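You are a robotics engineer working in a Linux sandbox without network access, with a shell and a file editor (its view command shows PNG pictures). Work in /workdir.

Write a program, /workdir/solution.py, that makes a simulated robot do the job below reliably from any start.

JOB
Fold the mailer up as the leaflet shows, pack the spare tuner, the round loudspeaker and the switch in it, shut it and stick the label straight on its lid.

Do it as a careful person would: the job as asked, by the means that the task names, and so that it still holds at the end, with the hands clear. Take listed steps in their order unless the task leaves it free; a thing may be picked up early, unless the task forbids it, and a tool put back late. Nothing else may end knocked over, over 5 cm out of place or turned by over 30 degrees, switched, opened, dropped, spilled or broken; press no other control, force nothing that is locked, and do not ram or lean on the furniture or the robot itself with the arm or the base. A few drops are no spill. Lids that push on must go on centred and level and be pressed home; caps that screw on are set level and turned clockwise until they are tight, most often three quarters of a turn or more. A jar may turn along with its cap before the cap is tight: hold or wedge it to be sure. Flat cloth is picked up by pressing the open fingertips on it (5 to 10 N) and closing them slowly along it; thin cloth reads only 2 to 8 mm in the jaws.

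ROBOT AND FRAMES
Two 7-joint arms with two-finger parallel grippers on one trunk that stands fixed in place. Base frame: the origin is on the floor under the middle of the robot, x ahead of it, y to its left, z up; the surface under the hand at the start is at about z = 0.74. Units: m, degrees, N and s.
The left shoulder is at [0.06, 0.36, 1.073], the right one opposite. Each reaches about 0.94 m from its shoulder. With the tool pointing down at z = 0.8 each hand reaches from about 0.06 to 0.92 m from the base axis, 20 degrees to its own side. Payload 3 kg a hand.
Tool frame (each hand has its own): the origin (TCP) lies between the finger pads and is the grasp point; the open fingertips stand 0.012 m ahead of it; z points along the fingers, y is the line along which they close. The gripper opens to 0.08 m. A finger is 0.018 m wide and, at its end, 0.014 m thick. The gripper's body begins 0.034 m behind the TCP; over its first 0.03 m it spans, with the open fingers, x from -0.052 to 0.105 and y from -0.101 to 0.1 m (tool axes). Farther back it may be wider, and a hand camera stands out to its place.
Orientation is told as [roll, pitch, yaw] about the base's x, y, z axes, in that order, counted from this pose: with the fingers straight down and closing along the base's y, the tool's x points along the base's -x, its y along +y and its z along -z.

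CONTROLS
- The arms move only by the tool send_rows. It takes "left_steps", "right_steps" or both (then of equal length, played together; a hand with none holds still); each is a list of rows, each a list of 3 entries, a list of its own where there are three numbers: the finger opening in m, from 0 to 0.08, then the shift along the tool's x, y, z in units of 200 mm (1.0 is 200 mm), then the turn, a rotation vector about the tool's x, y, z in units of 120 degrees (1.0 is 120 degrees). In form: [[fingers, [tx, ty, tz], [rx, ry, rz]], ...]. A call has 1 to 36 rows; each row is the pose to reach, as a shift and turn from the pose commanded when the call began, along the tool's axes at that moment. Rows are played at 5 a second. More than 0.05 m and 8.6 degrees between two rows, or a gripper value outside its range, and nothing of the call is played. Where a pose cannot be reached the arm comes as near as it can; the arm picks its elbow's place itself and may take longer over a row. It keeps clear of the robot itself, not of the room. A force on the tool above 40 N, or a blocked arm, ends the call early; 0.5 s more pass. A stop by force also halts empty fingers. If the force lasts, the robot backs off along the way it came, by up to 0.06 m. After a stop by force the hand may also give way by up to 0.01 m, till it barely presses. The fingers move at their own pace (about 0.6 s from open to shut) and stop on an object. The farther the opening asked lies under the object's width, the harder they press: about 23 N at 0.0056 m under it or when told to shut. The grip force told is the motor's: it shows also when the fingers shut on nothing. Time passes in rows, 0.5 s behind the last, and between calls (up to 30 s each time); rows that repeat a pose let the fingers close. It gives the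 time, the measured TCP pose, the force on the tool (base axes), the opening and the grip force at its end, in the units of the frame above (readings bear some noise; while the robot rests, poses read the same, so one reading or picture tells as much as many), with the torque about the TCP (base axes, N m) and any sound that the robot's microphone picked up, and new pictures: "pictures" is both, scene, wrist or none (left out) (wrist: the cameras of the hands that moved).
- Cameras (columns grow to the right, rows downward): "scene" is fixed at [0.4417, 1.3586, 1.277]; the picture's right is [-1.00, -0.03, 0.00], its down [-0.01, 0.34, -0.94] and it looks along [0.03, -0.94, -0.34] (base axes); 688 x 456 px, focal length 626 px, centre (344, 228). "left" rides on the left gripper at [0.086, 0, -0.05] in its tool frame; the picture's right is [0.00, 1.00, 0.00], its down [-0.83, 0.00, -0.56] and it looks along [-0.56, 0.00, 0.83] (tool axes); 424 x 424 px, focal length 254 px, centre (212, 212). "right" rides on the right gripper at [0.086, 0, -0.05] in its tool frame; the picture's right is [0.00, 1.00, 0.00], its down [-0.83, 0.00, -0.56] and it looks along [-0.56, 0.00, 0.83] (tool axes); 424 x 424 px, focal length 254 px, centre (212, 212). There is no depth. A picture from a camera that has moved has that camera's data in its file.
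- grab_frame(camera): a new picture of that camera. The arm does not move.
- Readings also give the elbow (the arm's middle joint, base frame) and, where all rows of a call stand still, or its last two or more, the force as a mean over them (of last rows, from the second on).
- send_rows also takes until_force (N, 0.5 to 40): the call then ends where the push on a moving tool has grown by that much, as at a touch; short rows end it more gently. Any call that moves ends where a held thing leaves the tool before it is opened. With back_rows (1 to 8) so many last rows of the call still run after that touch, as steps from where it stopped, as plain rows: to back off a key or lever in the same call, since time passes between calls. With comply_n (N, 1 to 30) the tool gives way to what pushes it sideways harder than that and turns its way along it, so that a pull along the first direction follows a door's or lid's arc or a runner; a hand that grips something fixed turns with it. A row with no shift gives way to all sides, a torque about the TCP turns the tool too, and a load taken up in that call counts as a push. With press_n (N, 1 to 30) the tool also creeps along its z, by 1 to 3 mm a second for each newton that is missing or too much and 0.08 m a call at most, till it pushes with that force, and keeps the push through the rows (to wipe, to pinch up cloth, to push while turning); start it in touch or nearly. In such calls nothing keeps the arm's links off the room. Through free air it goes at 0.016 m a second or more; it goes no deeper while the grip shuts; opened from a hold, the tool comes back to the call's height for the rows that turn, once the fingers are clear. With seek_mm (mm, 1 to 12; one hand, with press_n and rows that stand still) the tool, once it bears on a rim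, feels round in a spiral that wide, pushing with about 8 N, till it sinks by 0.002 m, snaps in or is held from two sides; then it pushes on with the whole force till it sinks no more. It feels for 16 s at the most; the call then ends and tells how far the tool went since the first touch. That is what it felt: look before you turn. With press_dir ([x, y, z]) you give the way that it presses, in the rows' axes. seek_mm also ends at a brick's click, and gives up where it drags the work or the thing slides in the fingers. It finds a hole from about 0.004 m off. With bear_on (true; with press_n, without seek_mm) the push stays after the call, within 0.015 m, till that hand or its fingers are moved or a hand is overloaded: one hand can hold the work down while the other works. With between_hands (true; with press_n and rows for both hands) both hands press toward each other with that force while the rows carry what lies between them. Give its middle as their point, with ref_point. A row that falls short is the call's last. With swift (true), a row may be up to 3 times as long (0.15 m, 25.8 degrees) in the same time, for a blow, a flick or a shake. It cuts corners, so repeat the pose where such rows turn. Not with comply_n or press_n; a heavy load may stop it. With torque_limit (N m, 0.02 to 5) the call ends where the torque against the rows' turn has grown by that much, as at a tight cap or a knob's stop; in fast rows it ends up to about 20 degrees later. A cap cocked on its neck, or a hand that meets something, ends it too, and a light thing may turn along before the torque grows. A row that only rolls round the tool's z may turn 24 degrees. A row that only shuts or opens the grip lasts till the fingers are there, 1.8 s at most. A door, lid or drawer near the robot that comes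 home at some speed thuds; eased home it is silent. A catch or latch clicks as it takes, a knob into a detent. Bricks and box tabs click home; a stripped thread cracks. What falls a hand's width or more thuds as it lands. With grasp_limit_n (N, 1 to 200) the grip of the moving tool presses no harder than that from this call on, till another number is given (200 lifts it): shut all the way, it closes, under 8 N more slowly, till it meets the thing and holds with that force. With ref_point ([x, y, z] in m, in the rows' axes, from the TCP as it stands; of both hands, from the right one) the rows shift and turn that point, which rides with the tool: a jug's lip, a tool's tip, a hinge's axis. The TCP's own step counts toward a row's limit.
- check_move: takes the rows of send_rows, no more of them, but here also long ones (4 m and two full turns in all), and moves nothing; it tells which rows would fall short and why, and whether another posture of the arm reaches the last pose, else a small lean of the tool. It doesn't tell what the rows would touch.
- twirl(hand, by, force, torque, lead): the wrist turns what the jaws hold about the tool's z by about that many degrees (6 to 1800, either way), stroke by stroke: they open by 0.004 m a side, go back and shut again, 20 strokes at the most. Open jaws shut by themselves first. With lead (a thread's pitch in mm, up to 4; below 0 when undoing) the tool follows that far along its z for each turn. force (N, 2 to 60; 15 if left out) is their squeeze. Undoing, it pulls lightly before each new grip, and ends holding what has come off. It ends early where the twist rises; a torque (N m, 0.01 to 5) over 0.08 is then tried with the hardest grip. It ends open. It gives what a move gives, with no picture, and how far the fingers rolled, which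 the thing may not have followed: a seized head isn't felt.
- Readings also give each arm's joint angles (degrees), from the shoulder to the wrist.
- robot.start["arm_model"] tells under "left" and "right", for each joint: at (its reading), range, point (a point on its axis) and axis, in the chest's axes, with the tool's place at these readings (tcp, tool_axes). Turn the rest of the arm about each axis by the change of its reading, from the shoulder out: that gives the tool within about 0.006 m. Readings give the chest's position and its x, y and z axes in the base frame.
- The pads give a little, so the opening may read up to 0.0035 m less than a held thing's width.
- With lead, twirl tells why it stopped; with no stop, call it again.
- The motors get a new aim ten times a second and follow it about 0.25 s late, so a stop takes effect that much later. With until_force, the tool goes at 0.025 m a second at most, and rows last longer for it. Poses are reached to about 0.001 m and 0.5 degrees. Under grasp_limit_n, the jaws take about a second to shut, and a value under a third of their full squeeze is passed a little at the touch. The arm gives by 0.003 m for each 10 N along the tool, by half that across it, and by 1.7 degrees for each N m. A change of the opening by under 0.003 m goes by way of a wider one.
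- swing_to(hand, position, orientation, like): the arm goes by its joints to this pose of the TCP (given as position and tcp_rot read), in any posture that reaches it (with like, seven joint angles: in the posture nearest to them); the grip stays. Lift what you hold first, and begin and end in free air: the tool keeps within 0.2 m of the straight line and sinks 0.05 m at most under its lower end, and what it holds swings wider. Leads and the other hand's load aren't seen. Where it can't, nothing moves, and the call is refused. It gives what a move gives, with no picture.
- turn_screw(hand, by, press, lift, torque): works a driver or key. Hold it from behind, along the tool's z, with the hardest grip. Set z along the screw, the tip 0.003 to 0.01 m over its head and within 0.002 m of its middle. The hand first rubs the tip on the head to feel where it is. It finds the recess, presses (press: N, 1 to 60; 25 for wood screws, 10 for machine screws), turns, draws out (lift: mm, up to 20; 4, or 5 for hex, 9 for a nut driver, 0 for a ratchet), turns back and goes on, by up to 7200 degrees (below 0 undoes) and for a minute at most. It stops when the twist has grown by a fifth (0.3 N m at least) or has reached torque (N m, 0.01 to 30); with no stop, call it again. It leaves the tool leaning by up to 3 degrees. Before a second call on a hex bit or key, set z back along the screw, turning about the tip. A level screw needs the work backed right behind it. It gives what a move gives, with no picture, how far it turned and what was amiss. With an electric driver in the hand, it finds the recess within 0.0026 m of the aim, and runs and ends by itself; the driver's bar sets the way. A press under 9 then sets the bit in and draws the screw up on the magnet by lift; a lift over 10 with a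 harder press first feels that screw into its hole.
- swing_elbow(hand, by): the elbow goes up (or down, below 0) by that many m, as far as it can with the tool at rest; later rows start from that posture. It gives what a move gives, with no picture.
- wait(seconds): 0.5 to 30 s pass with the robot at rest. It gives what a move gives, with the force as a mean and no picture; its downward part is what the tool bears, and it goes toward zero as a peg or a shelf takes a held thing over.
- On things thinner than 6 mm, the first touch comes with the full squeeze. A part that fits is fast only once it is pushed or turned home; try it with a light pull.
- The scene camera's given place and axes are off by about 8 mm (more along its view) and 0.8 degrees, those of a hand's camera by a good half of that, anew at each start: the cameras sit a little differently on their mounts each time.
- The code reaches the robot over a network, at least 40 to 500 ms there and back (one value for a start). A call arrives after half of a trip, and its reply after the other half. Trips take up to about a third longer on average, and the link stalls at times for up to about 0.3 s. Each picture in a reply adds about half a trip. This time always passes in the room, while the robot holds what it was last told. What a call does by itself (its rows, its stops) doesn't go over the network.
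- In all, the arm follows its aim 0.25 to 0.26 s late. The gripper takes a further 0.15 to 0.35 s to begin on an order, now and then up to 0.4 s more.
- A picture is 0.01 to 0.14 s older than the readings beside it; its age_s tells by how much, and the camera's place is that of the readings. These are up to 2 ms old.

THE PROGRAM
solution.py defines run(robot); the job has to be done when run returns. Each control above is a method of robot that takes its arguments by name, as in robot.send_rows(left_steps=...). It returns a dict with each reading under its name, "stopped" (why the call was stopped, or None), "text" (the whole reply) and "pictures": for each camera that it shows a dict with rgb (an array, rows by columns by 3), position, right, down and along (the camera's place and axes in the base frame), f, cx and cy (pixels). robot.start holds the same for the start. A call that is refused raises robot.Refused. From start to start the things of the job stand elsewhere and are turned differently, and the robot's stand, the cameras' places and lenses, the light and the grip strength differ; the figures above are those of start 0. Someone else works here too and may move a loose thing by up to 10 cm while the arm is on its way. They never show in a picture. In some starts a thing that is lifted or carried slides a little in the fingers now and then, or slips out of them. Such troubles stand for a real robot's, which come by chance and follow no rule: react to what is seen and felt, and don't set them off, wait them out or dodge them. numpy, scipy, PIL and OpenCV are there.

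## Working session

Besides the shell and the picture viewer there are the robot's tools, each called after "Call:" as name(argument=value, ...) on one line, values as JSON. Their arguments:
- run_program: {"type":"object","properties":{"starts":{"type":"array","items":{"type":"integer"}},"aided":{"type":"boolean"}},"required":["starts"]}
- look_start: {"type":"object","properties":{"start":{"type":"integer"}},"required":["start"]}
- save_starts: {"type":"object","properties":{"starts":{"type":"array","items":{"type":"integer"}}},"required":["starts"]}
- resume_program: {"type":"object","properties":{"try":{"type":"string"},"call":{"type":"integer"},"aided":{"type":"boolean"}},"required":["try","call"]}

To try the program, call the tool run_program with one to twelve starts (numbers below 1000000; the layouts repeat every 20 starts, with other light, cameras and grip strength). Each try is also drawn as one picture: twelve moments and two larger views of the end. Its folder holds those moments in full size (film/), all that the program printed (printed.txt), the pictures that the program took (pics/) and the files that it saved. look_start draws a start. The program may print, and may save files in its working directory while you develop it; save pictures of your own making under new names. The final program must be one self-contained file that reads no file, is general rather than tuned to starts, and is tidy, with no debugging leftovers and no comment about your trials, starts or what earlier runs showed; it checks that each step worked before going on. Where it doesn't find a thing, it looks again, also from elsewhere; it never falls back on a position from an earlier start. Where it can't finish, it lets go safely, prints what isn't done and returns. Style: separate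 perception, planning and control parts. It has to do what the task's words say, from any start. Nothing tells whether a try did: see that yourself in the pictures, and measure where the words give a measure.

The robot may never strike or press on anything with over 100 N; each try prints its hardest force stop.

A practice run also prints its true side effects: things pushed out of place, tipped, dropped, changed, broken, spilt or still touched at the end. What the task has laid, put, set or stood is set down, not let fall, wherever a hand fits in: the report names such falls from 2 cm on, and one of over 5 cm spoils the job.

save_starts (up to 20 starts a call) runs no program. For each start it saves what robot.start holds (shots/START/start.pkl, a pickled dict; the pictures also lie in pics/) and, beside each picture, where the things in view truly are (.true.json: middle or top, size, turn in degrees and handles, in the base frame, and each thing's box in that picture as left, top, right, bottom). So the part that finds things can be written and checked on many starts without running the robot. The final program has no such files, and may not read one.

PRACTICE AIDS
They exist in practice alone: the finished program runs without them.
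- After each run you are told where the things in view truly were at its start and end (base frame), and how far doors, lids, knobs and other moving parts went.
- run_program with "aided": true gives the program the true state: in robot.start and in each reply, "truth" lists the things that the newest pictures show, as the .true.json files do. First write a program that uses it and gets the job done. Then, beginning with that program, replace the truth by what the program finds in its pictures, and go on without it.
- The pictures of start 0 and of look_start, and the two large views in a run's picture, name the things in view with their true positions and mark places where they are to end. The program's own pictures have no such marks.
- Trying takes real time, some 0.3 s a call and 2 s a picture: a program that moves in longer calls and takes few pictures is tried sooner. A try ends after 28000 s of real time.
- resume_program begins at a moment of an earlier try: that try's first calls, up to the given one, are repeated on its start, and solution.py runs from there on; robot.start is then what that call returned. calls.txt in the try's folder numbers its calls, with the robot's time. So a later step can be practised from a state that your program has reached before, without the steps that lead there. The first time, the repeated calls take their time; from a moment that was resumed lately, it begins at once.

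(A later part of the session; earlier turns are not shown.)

```bash
cd /workdir; for f in dev/build.py dev/dbg.py dev/t1.py dev/t2.py dev/rect.py dev/maps.py dev/mont.py dev/last.sh dev/lv.sh dev/dry.py dev/clear.py; do echo "=== $f"; cat $f; done; ls runs | tail -30; ls runs/059_start0 runs/059_start0/pics; cat runs/059_start0/meta.json | head -c 3000
```

```text
=== dev/build.py
import sys,json,glob
# build.py tail.py [run mark]
tail=sys.argv[1]; st=None; c0=0
if len(sys.argv)>2:
    d=glob.glob(f'/workdir/runs/{int(sys.argv[2]):03d}_*')[0]
    st=[json.loads(l) for l in open(d+'/marks.txt') if json.loads(l)['name']==sys.argv[3]][-1]; c0=st['call']
    print('resume',d.replace('/workdir/',''),c0)
import os
parts=[open(f'/workdir/src/{n}.py').read() for n in('geom','percep','plan','ctl','steps') if os.path.exists(f'/workdir/src/{n}.py')]
src=''.join(parts)+f'\nSTATE={st!r}\nCALL0={c0}\n'+open('/workdir/dev/dbg.py').read()+open(tail).read()
compile(src,'s','exec'); open('/workdir/solution.py','w').write(src)
=== dev/dbg.py


import json
np.set_printoptions(precision=1, suppress=True, linewidth=200)
def log(*a):
    with open('log.txt', 'a') as f: print(*a, file=f)
DIG = [0]; TRUTH = {}; CALL = [CALL0]; SEEN = {}
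_note = Arms.note
def note(self, r):
    CALL[0] += 1
    extra = [l for l in r['text'].split('\n') if not (l.split(':')[0].replace('left_', '').replace('right_', '') in ('clock', 'position', 'tcp_rot', 'ft_force', 'mean force', 'moment', 'gripper_width', 'gripper_force', 'joint angles', 'elbow', 'chest position', 'chest axes', 'taken', 'stops so far', 'still pressing with') or 'joints allow' in l)]
    if extra: log('  #', CALL[0], ' | '.join(extra)[:300])
    for t in r.get('truth') or []: TRUTH[t['name']] = t; SEEN[t['name']] = CALL[0]
    return _note(self, r)
Arms.note = note
def ang(n): return TRUTH.get('mailer ' + n, {}).get('now')
HIDE = ['ear', 'outer', 'inner', 'top']
def angles(names=None):
    out = []
    for n, t in sorted(TRUTH.items()):
        if not any(h in n for h in HIDE) and "now" in t and abs(t['now']) > 2.5 and (SEEN[n] == CALL[0] or not DIG[0]):
            w = n.split()[1:]
            out.append(''.join(x[0] for x in w) + ('' if SEEN[n] == CALL[0] else '?') + f"={t['now']:.{DIG[0]}f}")
    return ' '.join(out)
def true_box():
    A = [(0, 0)]; B = [TRUTH['mailer']['centre'][:2]]
    piv = {'front wall': (0, -53.5), 'back wall': (0, 53.5), 'left outer wall': (-93.2, 0), 'right outer wall': (93.2, 0)}
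    cur = {n[7:]: t['now'] for n, t in TRUTH.items() if 'now' in t and n.startswith('mailer ')}
    for sd, sg in SIDE.items():
        piv.update({sd + ' back ear': (sg * 90, 81.8), sd + ' front ear': (sg * 90, -81.8), sd + ' inner wall': (sg * 155.1, 0), sd + ' wall top': (sg * 148.2, 0), sd + ' lid wing': (sg * 82, 158.7)})
    piv.update({'lid': (0, 108.5), 'tuck flap': (0, 212)})
    for n, p in piv.items():
        if SEEN.get('mailer ' + n) == SEEN['mailer']:
            q = n; ok = True
            while PANELS[q][0] != 'base':
                q = PANELS[q][0]; ok &= SEEN.get('mailer ' + q) == SEEN['mailer']
            if ok: A.append(panel_points(n, cur, (*p, 1.5))[:2]); B.append(TRUTH['mailer ' + n]['pivot'][:2])
    A = np.array(A); B = np.array(B) * 1000; a = A - A.mean(0); b = B - B.mean(0)
    yaw = np.degrees(np.arctan2((a[:, 0] * b[:, 1] - a[:, 1] * b[:, 0]).sum(), (a * b).sum())) if len(A) > 3 else TRUTH['mailer']['yaw']
    o = B.mean(0) - yaw_matrix(yaw)[:2, :2] @ A.mean(0)
    return Frame((*o, 740), yaw)
def report(self, tag, hand=None, picture=None):
    if picture:
        for p in picture.split(): self.arms.look(p)
    s = f'[{CALL[0]}] {tag}'
    for h in (hand or '').split():
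        s += f' {h[0]}:{self.box.local(self.arms.pose(h))[:3]} F{self.force(h)} g{self.arms.opening(h):.1f}' + (f" M{1000 * self.box.axes.T @ self.arms.reading[h + '_moment']} G{self.arms.reading[h + '_gripper_force']}" if DIG[0] else '')
    if 'mailer' in TRUTH:
        t = true_box(); d = self.box.to_local(t.origin)
        s += f" | d({d[0]:.1f},{d[1]:.1f},{wrap(t.yaw - self.box.yaw):.1f}) z{TRUTH['mailer']['centre'][2] * 1000 - 741.5:.0f} t{TRUTH['mailer'].get('tilt')} " + angles()
    log(s)
Job.report = report
def mark(job, name):
    st = dict(name=name, call=CALL[0], aim={h: job.arms.aim[h].tolist() for h in HANDS}, box=[job.box.origin.tolist(), job.box.yaw], truth=TRUTH, angles=job.angles)
    with open('marks.txt', 'a') as f: print(json.dumps(st), file=f)
    log('==', name, 'call', CALL[0])
def begin(robot):
    job = Job(robot)
    if STATE:
        TRUTH.update(STATE['truth']); SEEN.update({n: -1 for n in TRUTH})
        job.arms.aim = {h: np.array(v) for h, v in STATE['aim'].items()}; job.box = Frame(*STATE['box']); job.angles = STATE.get('angles') or {'front wall': 82, 'back wall': 19}
    for t in robot.start.get('truth') or []: TRUTH[t['name']] = t; SEEN[t['name']] = CALL[0]
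    if not STATE and TRUTH: job.box = true_box()
    return job
def planned(self, hand, joints, strain): log('   posture', hand, joints.round(), 'strain %.1f' % strain, self.models[hand].worst)
Job.planned = planned
def true_part(name):
    t = [v for k, v in TRUTH.items() if k.endswith(name)][0]
    return vec(t['centre'][0] * 1000, t['centre'][1] * 1000, t['foot_top_z'][0] * 1000), t['yaw'] + (90 if name == 'tuner' else 0)
=== dev/t1.py
STEPS = [('raise_front_wall',), ('relocate',), ('crease_back_wall',), ('raise_back_wall',), ('fold_ears', 'right'), ('fold_ears', 'left'), ('crease_side', 'right'), ('roll_side', 'right'), ('lock_side', 'right'), ('crease_side', 'left'), ('roll_side', 'left'), ('lock_side', 'left'), ('seat', 'left'), ('seat', 'right'), ('pack', 'loudspeaker'), ('pack', 'tuner'), ('pack', 'switch'), ('fold_wing', 'left'), ('fold_wing', 'right'), ('crease_tuck',), ('shut',)]
def run(robot):
    job = begin(robot)
    names = ['_'.join(s) for s in STEPS] + ['end']
    try:
        for s in STEPS[names.index(STATE['name']) if STATE else 0:]:
            mark(job, '_'.join(s))
            getattr(job, s[0])(*s[1:])
        mark(job, 'end')
    except Trouble as e:
        log('TROUBLE', e); job.report('trouble', 'left right', 'scene left right')
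=== dev/t2.py
def run(robot):
    job = begin(robot); A = job.arms; job.wall_y = -520
    M = job.box; job.box = Frame((0, 0, 740), 0); meta = []
    def view(h, target, d, posture):
        p = view_pose(vec(*target[:2], 740), d, posture)
        q, s = job.best_posture(h, [p])
        if s > 3: log('strain', h, posture, s, job.models[h].worst)
        job.travel(h, p, q)
        pic = A.look(h)
        meta.append(dict(call=CALL[0], hand=h, pose=A.pose(h).tolist(), joints={k: A.joints(k).tolist() for k in HANDS}, age=pic.get('age_s')))
    try:
        A.move({h: raised(A.aim[h], 1090) for h in HANDS})
        c = M.to_base((0, 40, 0))
        view('left', (430, 360), 480, (180, -10, 0))
        view('right', (430, -400), 500, (180, -10, 18))
        view('left', (700, 330), 500, (180, -8, 0))
        view('right', (700, -380), 520, (180, -8, 18))
        for h in HANDS:
            job.park(OTHER[h])
            view(h, c, 430, (180, -22, 0))
            view(h, c, 400, (90 if h == 'left' else 270, -5, 0))
            view(h, c, 430, (0, -22, 0))
    except Trouble as e:
        log('TROUBLE', e)
    json.dump(dict(views=meta, truth=TRUTH, box=[M.origin.tolist(), M.yaw]), open('meta.json', 'w'))
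=== dev/rect.py
import numpy as np, cv2, json, sys
from PIL import Image
def load(f):
    cam=json.load(open(f.replace('.png','.json'))); cam={k:np.array(v) if isinstance(v,list) else v for k,v in cam.items()}
    cam['rgb']=np.array(Image.open(f).convert('RGB')); return cam
def proj(cam,P):
    d=P-cam['position']; z=d@cam['along']
    return np.stack([cam['cx']+cam['f']*(d@cam['right'])/z,cam['cy']+cam['f']*(d@cam['down'])/z],-1)
def rectify(cam,o,yaw,x0,x1,y0,y1,s,z=0.743):
    X,Y=np.meshgrid(np.arange(x0,x1,1/s),np.arange(y1,y0,-1/s)); a=np.radians(yaw)
    P=np.stack([o[0]+(np.cos(a)*X-np.sin(a)*Y)/1000,o[1]+(np.sin(a)*X+np.cos(a)*Y)/1000,X*0+z],-1)
    uv=proj(cam,P).astype(np.float32)-0.5
    return cv2.remap(cam['rgb'],uv[...,0],uv[...,1],cv2.INTER_CUBIC)
def grid(im,x0,y1,s,step=10):
    im=im.copy(); ov=im.copy()
    for x in range(int(np.ceil(x0/step))*step,int(x0+im.shape[1]/s),step):
        cv2.line(ov,(int((x-x0)*s),0),(int((x-x0)*s),im.shape[0]),(0,255,255),1)
        if x%20==0: cv2.putText(im,str(x),(int((x-x0)*s)+2,12),0,0.4,(255,255,0),1)
    for y in range(int(y1//step)*step,int(y1-im.shape[0]/s),-step):
        cv2.line(ov,(0,int((y1-y)*s)),(im.shape[1],int((y1-y)*s)),(0,255,255),1)
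        if y%20==0: cv2.putText(im,str(y),(2,int((y1-y)*s)-2),0,0.4,(255,255,0),1)
    return cv2.addWeighted(im,0.8,ov,0.2,0)
=== dev/maps.py
import json,pickle,numpy as np,cv2
def things(s):
    T={}
    for c in ['scene','left','right']:
        for t in json.load(open(f'shots/{s}/pics/000_{c}.true.json'))['things']: T[t['name']]=t
    return T
half=[(0,-108),(90,-106),(114,-104.5),(138,-89),(138,-55),(207,-48),(207,48),(138,55),(138,89),(114,104.5),(82,108),(112,131),(126,154),(126,189),(82,205),(77,212),(77,245),(60,260),(0,260)]
OUT=np.array(half+[(-x,y) for x,y in half[::-1]])/1000
if __name__=='__main__':
  ims=[];names=set()
  for s in range(20):
    T=things(s); im=np.full((330,400,3),255,np.uint8); names|={n for n in T if not n.startswith('mailer')}
    px=lambda P:np.stack([200-P[:,1]*300,320-P[:,0]*300],-1).astype(np.int32)
    def R(y): y=np.radians(y); return np.array([[np.cos(y),-np.sin(y)],[np.sin(y),np.cos(y)]])
    for v in np.arange(0,1.05,0.1): cv2.line(im,(0,int(320-v*300)),(400,int(320-v*300)),(230,230,230))
    for v in np.arange(-.6,.65,0.1): cv2.line(im,(int(200-v*300),0),(int(200-v*300),330),(230,230,230))
    m=T['mailer']; cv2.polylines(im,[px(OUT@R(m['yaw']).T+m['centre'][:2])],True,(0,80,160),1)
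    for n,t in T.items():
        if n.startswith('mailer ') or 'size' not in t: continue
        c=t.get('centre',t.get('top')); b=np.array([[1,1],[1,-1],[-1,-1],[-1,1]])*np.array(t['size'][:2])/2
        cv2.polylines(im,[px(b@R(t['yaw']).T+c[:2])],True,(200,0,0),1)
    for y in(.36,-.36): cv2.circle(im,tuple(px(np.array([[.06,y]]))[0].tolist()),6,(0,0,0))
    cv2.putText(im,str(s),(4,16),0,0.6,(0,0,0),1); cv2.rectangle(im,(0,0),(399,329),(0,0,0)); ims.append(im)
  cv2.imwrite('view/maps.png',np.vstack([np.hstack(ims[i*5:i*5+5]) for i in range(4)])); print(names)
=== dev/mont.py
import sys
from PIL import Image, ImageDraw
def mont(files,out,cols=3,scale=1.0,crop=None):
    ims=[Image.open(f).convert('RGB') for f in files]
    if crop: ims=[i.crop(crop) for i in ims]
    ims=[i.resize((int(i.width*scale),int(i.height*scale)),Image.LANCZOS) for i in ims]
    w=max(i.width for i in ims); h=max(i.height for i in ims); rows=(len(ims)+cols-1)//cols
    W=Image.new('RGB',(w*cols,h*rows))
    for k,i in enumerate(ims):
        ImageDraw.Draw(i).text((3,3),files[k].split('/')[-1],fill=(255,255,0))
        W.paste(i,((k%cols)*w,(k//cols)*h))
    W.save(out)
if __name__=='__main__':
    mont(sys.argv[4:],sys.argv[1],int(sys.argv[2]),float(sys.argv[3]))
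=== dev/last.sh
d=$(ls -d /workdir/runs/* | tail -${1:-1}); for x in $d; do echo $x; cat $x/log.txt; done
=== dev/lv.sh
cd /workdir; P=$(ls -d runs/* | tail -1)/pics; python dev/mont.py view/m.png 4 1.0 $(ls $P/*${2:-right}.png | tail -${1:-12})
=== dev/dry.py
import sys,os,inspect; sys.path.insert(0,'/workdir/dev')
import clear as K, numpy as np, pickle
from scipy.spatial.transform import Rotation
G={}; os.chdir('/tmp'); exec(compile(open('/workdir/solution.py').read(),'/workdir/solution.py','exec'),G)
from maps import things
os.chdir('/workdir'); s=int(sys.argv[1]) if len(sys.argv)>1 else 16
st=pickle.load(open(f'shots/{s}/start.pkl','rb')); st['truth']=list(things(s).values()); os.chdir('/tmp')
class Fake:
    start=st
JOB=[None]; A=G['Arms']
def move(self,paths,speed=200.,spin=35.,rest=0,**o):
    job=JOB[0]; paths={h:np.atleast_2d(np.array(p,float)) for h,p in paths.items()}
    rows=self.rows(paths,min(speed,100),min(spin,25)); who=[f for f in inspect.stack()[1:] if f.function not in('go','travel','lift','press','clear','enter','hop','park')][0]
    C=K.card(job.angles); ALL=np.vstack(list(C.values())); hits={}; n=len(next(iter(rows.values())))
    S={h:job.box.to_local((*G['SHOULDER'][h],1073)) for h in G['HANDS']}
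    for i in sorted(set(range(0,n,max(1,n//25)))|{n-1}):
        P={h:job.box.local(rows[h][i] if h in rows else self.aim[h]) for h in G['HANDS']}
        k,v=K.vs_hand(P['left'],P['right'],S).rsplit(':',1)
        if float(v)<30: hits['hands '+k]=min(hits.get('hands '+k,99),float(v))
        for h in rows:
            d=rows[h][i][3]-G['wrist_middle'](h,rows[h][i][:3])
            if who.function=='drag' or min(K.hand_dist(P[h],ALL).values())>6: continue
            for t in K.vs_card(P[h],None,4,C=C):
                k,v=t.rsplit(':',1)
                if k=='table' and float(v)>-5: continue
                if '/f' in k:
                    if speed<150 or who.code_context[0].count('grip='): continue
                    k=k[:-2]
                k=h[0]+' '+k; hits[k]=min(hits.get(k,99),float(v))
    if hits: print(f'{who.function}:{who.code_context[0].strip()[:50]}',{k:int(v) for k,v in hits.items()})
    for h in rows:
        q=Q[h][None]; m=job.models[h]
        for p in rows[h][::2]+rows[h][-1:]:
            q,pts,J,e=m.approach(q,p,2); mg=np.minimum(q-m.limits[:,0],m.limits[:,1]-q).min()
            if mg<3: print('   JOINT LIMIT',who.function,h,q.round()); break
        Q[h]=q[0]; self.aim[h]=rows[h][-1].copy()
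Q={h:np.array(st[h+'_joint angles']) for h in G['HANDS']}
def swing(self,h,p,q): Q[h]=q; self.aim[h]=np.r_[p[:6],self.aim[h][6]]
A.swing=swing; A.joints=lambda s,h:Q[h]; G['log']=print
A.move=move; A.wait=lambda *a:None; A.look=lambda *a:None; A.pose=(lambda old:lambda s,h: s.aim[h].copy() if h in s.aim else old(s,h))(A.pose)
A.force=lambda s,h: np.array([0,0,20.]); A.opening=lambda s,h: max(2.7,min(s.aim[h][6],80)) if h in s.aim else 80
G['Job'].report=lambda *a,**k:None; G['mark']=lambda j,n:print('==',n); G['Job'].locate=lambda *a,**k:None
b=G['begin']; tb=G['true_box']
def begin(r): JOB[0]=b(r); return JOB[0]
G['true_box']=lambda:JOB[0].box if JOB[0] else tb()
G['begin']=begin; G['run'](Fake())
=== dev/clear.py
import sys; sys.path.insert(0,'/workdir/src')
from geom import *
from matplotlib_free import inside
np.set_printoptions(precision=1,suppress=True,linewidth=200)
def hand_boxes(g):
    B={}
    for s,n in((1,'f+'),(-1,'f-')):
        for k,(z0,z1,t) in enumerate(((-8,12,14),(-22,-8,20),(-36,-22,26))):
            y=sorted((s*g/2,s*(g/2+t))); B[n+str(k)]=(-9,9,y[0],y[1],z0,z1)
    B['palm']=(-18,18,-101,101,-60,-34); B['palm2']=(-24,24,-103,103,-100,-60); B['palm3']=(-32,32,-45,45,-125,-60)
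    B['xbox']=(-52,-18,-17,17,-75,-36); B['cam']=(70,105,-16,16,-70,-34); B['strut']=(45,75,-8,8,-80,-55); B['strut2']=(20,50,-8,8,-92,-68)
    return B
def sdf(P,b):
    lo=np.array(b[::2]);hi=np.array(b[1::2]); q=np.maximum(lo-P,P-hi)
def capsules(pose,shoulder):
    R=tool_axes(pose[3:6]); p=pose[:3]; z=R[:,2]
    C={'wrist':(p-z*140,p-z*215,46)}
    if shoulder is not None:
        w=p-z*207; d=np.array(shoulder)-w; d[2]+=150; d-=z*(d@z); d/=np.linalg.norm(d)
        C['link6']=(w,w+d*88,58)
    return C
def capd(P,c):
    a,b,r=c; t=np.clip((P-a)@(b-a)/((b-a)@(b-a)),0,1); return np.linalg.norm(P-a-t[:,None]*(b-a),axis=1)-r
_S={}
def samples(n):
    if n not in _S:
        o=np.array(PANELS[n][3],float); X,Y=np.meshgrid(np.arange(o[:,0].min(),o[:,0].max(),5),np.arange(o[:,1].min(),o[:,1].max(),5)); P=np.c_[X.ravel(),Y.ravel()]; P=P[inside(o,P)]
        E=np.vstack([np.linspace(a,b,int(np.linalg.norm(a-b)/3)+2) for a,b in zip(o,np.roll(o,1,0))]); P=np.vstack([P,E]); _S[n]=np.c_[P,np.full(len(P),1.5)]
    return _S[n]
def card(angles,skip=()): return {n:panel_points(n,angles,samples(n)) for n in PANELS if n not in skip}
def hand_dist(pose,P,shoulder=None):
    L=(P-pose[:3])@tool_axes(pose[3:6]); D={k:sdf(L,b).min() for k,b in hand_boxes(pose[6]).items()}
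    D.update({k:capd(P,c).min() for k,c in capsules(pose,shoulder).items()}); return D
def hand_pts(pose):
    out=[]
    for b in hand_boxes(pose[6]).values():
        G=np.stack(np.meshgrid(*[span(b[2*i],b[2*i+1],10) for i in range(3)]),-1).reshape(-1,3); out.append(G)
    return np.vstack(out)@tool_axes(pose[3:6]).T+pose[:3]
def vs_card(pose,angles,lim=8,skip=(),C=None):
    out=[]
    for n,P in (C or card(angles,skip)).items():
        D=hand_dist(pose,P); F={k:v for k,v in D.items() if k[0]=='f'}; O={k:v for k,v in D.items() if k[0]!='f'}
        for E in(F,O):
            k=min(E,key=E.get)
            if E[k]-1.5<lim: out.append(f'{n}/{k}:{E[k]-1.5:.0f}')
    z=hand_pts(pose)[:,2].min()
    if z<lim: out.append(f'table:{z:.0f}')
    return out
def shoulders(xb=400,yb=0): return {'left':vec(-360+yb,60-xb,333),'right':vec(360+yb,60-xb,333)}
def vs_hand(L,R,S=shoulders()):
    D={'L:'+k:v for k,v in hand_dist(L,hand_pts(R),S['left']).items()}
    D.update({'R:'+k:v for k,v in hand_dist(R,hand_pts(L),S['right']).items()})
    for k,(a,b,r) in capsules(L,S['left']).items():
        for j,c in capsules(R,S['right']).items(): D[k+'-'+j]=capd(np.linspace(a,b,12),c).min()-r
    k=min(D,key=D.get); return f'{k}:{D[k]:.0f}'
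038_start16
039_start16
040_start16
041_start16
042_start16
043_start16
044_start16
045_start16
046_start16
047_start1
048_start11
049_start11
050_start11
051_start11
052_start11
053_start11
054_start0
054_start1
054_start11
054_start6
054_start7
054_start9
055_start16
056_start16
057_start16
058_start16
059_start0
059_start11
059_start2
059_start8
runs/059_start0:
calls.txt
film
film.png
meta.json
pics
printed.txt
solution.py

runs/059_start0/pics:
000_left.json
000_left.png
000_right.json
000_right.png
000_scene.json
000_scene.png
003_left.json
003_left.png
005_right.json
005_right.png
008_left.json
008_left.png
010_right.json
010_right.png
015_left.json
015_left.png
017_left.json
017_left.png
020_left.json
020_left.png
025_right.json
025_right.png
027_right.json
027_right.png
030_right.json
030_right.png
{"views": [{"call": 3, "hand": "left", "pose": [406.1, 360.09999999999997, 1145.2, 180.10000000000002, -9.599999999999987, 0.2000000000000003, 80.0], "joints": {"left": [0.4, -32.2, -0.5, 137.2, 0.0, 84.5, 0.2], "right": [35.9, -14.4, 5.8, 131.5, 1.6, 62.8, 40.8]}, "age": 0.03}, {"call": 5, "hand": "right", "pose": [398.6, -271.9, 1144.9, 180.0, -9.899999999999995, 18.10000000000002, 79.9], "joints": {"left": [0.4, -32.0, -0.5, 137.1, 0.0, 84.7, 0.2], "right": [-13.2, -32.6, 29.1, 134.4, -0.9, 87.8, 8.7]}, "age": 0.038}, {"call": 7, "hand": "left", "pose": [656.8000000000001, 329.7, 1163.6, 179.70000000000002, -7.999999999999998, 0.1000000000000065, 80.0], "joints": {"left": [1.5, 12.1, 1.3, 87.7, 0.2, 88.3, 2.6], "right": [-13.2, -32.6, 29.1, 134.4, -0.9, 87.8, 8.7]}, "age": 0.034}, {"call": 9, "hand": "right", "pose": [649.4, -246.0, 1161.8999999999999, 179.9, -7.899999999999992, 17.8, 79.9], "joints": {"left": [1.5, 12.2, 1.3, 87.5, 0.2, 88.2, 2.6], "right": [18.7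, 15.4, -3.1, 83.9, -14.2, 93.2, 15.3]}, "age": 0.019}, {"call": 13, "hand": "left", "pose": [531.9000000000001, 37.400000000000006, 1091.5, 180.10000000000002, -21.999999999999993, -0.2000000000000003, 80.0], "joints": {"left": [30.1, 15.5, 0.3, 92.9, 10.8, 90.8, 28.9], "right": [-14.5, -36.5, 24.5, 157.7, 17.0, 57.4, -3.8]}, "age": 0.024}, {"call": 15, "hand": "left", "pose": [470.9, 72.3, 1065.0, 90.0, -5.099999999999988, -0.29999999999999405, 80.0], "joints": {"left": [38.2, -5.9, -1.8, 125.8, -5.0, 63.0, -51.2], "right": [-14.5, -36.5, 24.5, 157.7, 17.0, 57.4, -3.8]}, "age": 0.024}, {"call": 17, "hand": "left", "pose": [410.3, 37.400000000000006, 1091.3, -0.09999999999999432, -22.099999999999987, 0.0, 80.0], "joints": {"left": [47.0, -20.2, -0.4, 141.9, -22.9, 45.1, -119.1], "right": [-14.5, -36.5, 24.5, 157.6, 17.0, 57.4, -3.8]}, "age": 0.023}, {"call": 21, "hand": "right", "pose": [532.6999999999999, 37.900000000000006, 1091.3, 179.8, -22.000000000000007, 0.2000000000000003, 79.9], "joints": {"left": [8.4, -33.4, 1.6, 158.0, 1.0, 55.5, 9.2], "right": [27.6, 24.2, 10.5, 81.0, 8.9, 92.9, 37.0]}, "age": 0.018}, {"call": 23, "hand": "right", "pose": [471.2, 2.0, 1065.1999999999998, 270.0, -5.199999999999995, 0.09999999999999377, 79.9], "joints": {"left": [8.5, -33.4, 1.6, 158.0, 1.0, 55.5, 9.2], "right": [39.0, 2.2, 3.5, 116.0, -4.4, 65.2, -45.4]}, "age": 0.048}, {"call": 25, "hand": "right", "pose": [411.0, 37.3, 1091.6, -0.09999999999999432, -22.099999999999998, -0.09999999999999377, 79.9], "joints": {"left": [8.5, -33.4, 1.6, 158.0, 1.0, 55.5, 9.2], "right": [-12.7, -22.5, 61.8, 131.9, 4.2, 44.4, -132.8]}, "age": 0.043}], "truth": {"mailer": {"name": "mailer", "centre": [0.497, 0.007, 0.741], "size": [0.186, 0.107, 0.003], "yaw": 40.0, "tilt": 0, "foot_top_z": [0.74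, 0.743]}, "spare tuner": {"name": "spare tuner", "centre": [0.531, 0.332, 0.753], "size": [0.04, 0.071, 0.015], "yaw": -83.0, "tilt": 0, "foot_top_z": [0.746, 0.761]}, "mailer inside": {"name": "mailer inside", "top"
```

```bash
cd /workdir; python dev/mont.py view/m.png 4 0.9 $(ls runs/059_start0/pics/*.png); python -c "
import sys; sys.path.insert(0,'dev')
import maps
" ; ls view | head -50
```

```text
a.png
m.png
m2.png
maps.png
scenes0.png
scenes12.png
scenes18.png
scenes6.png
```

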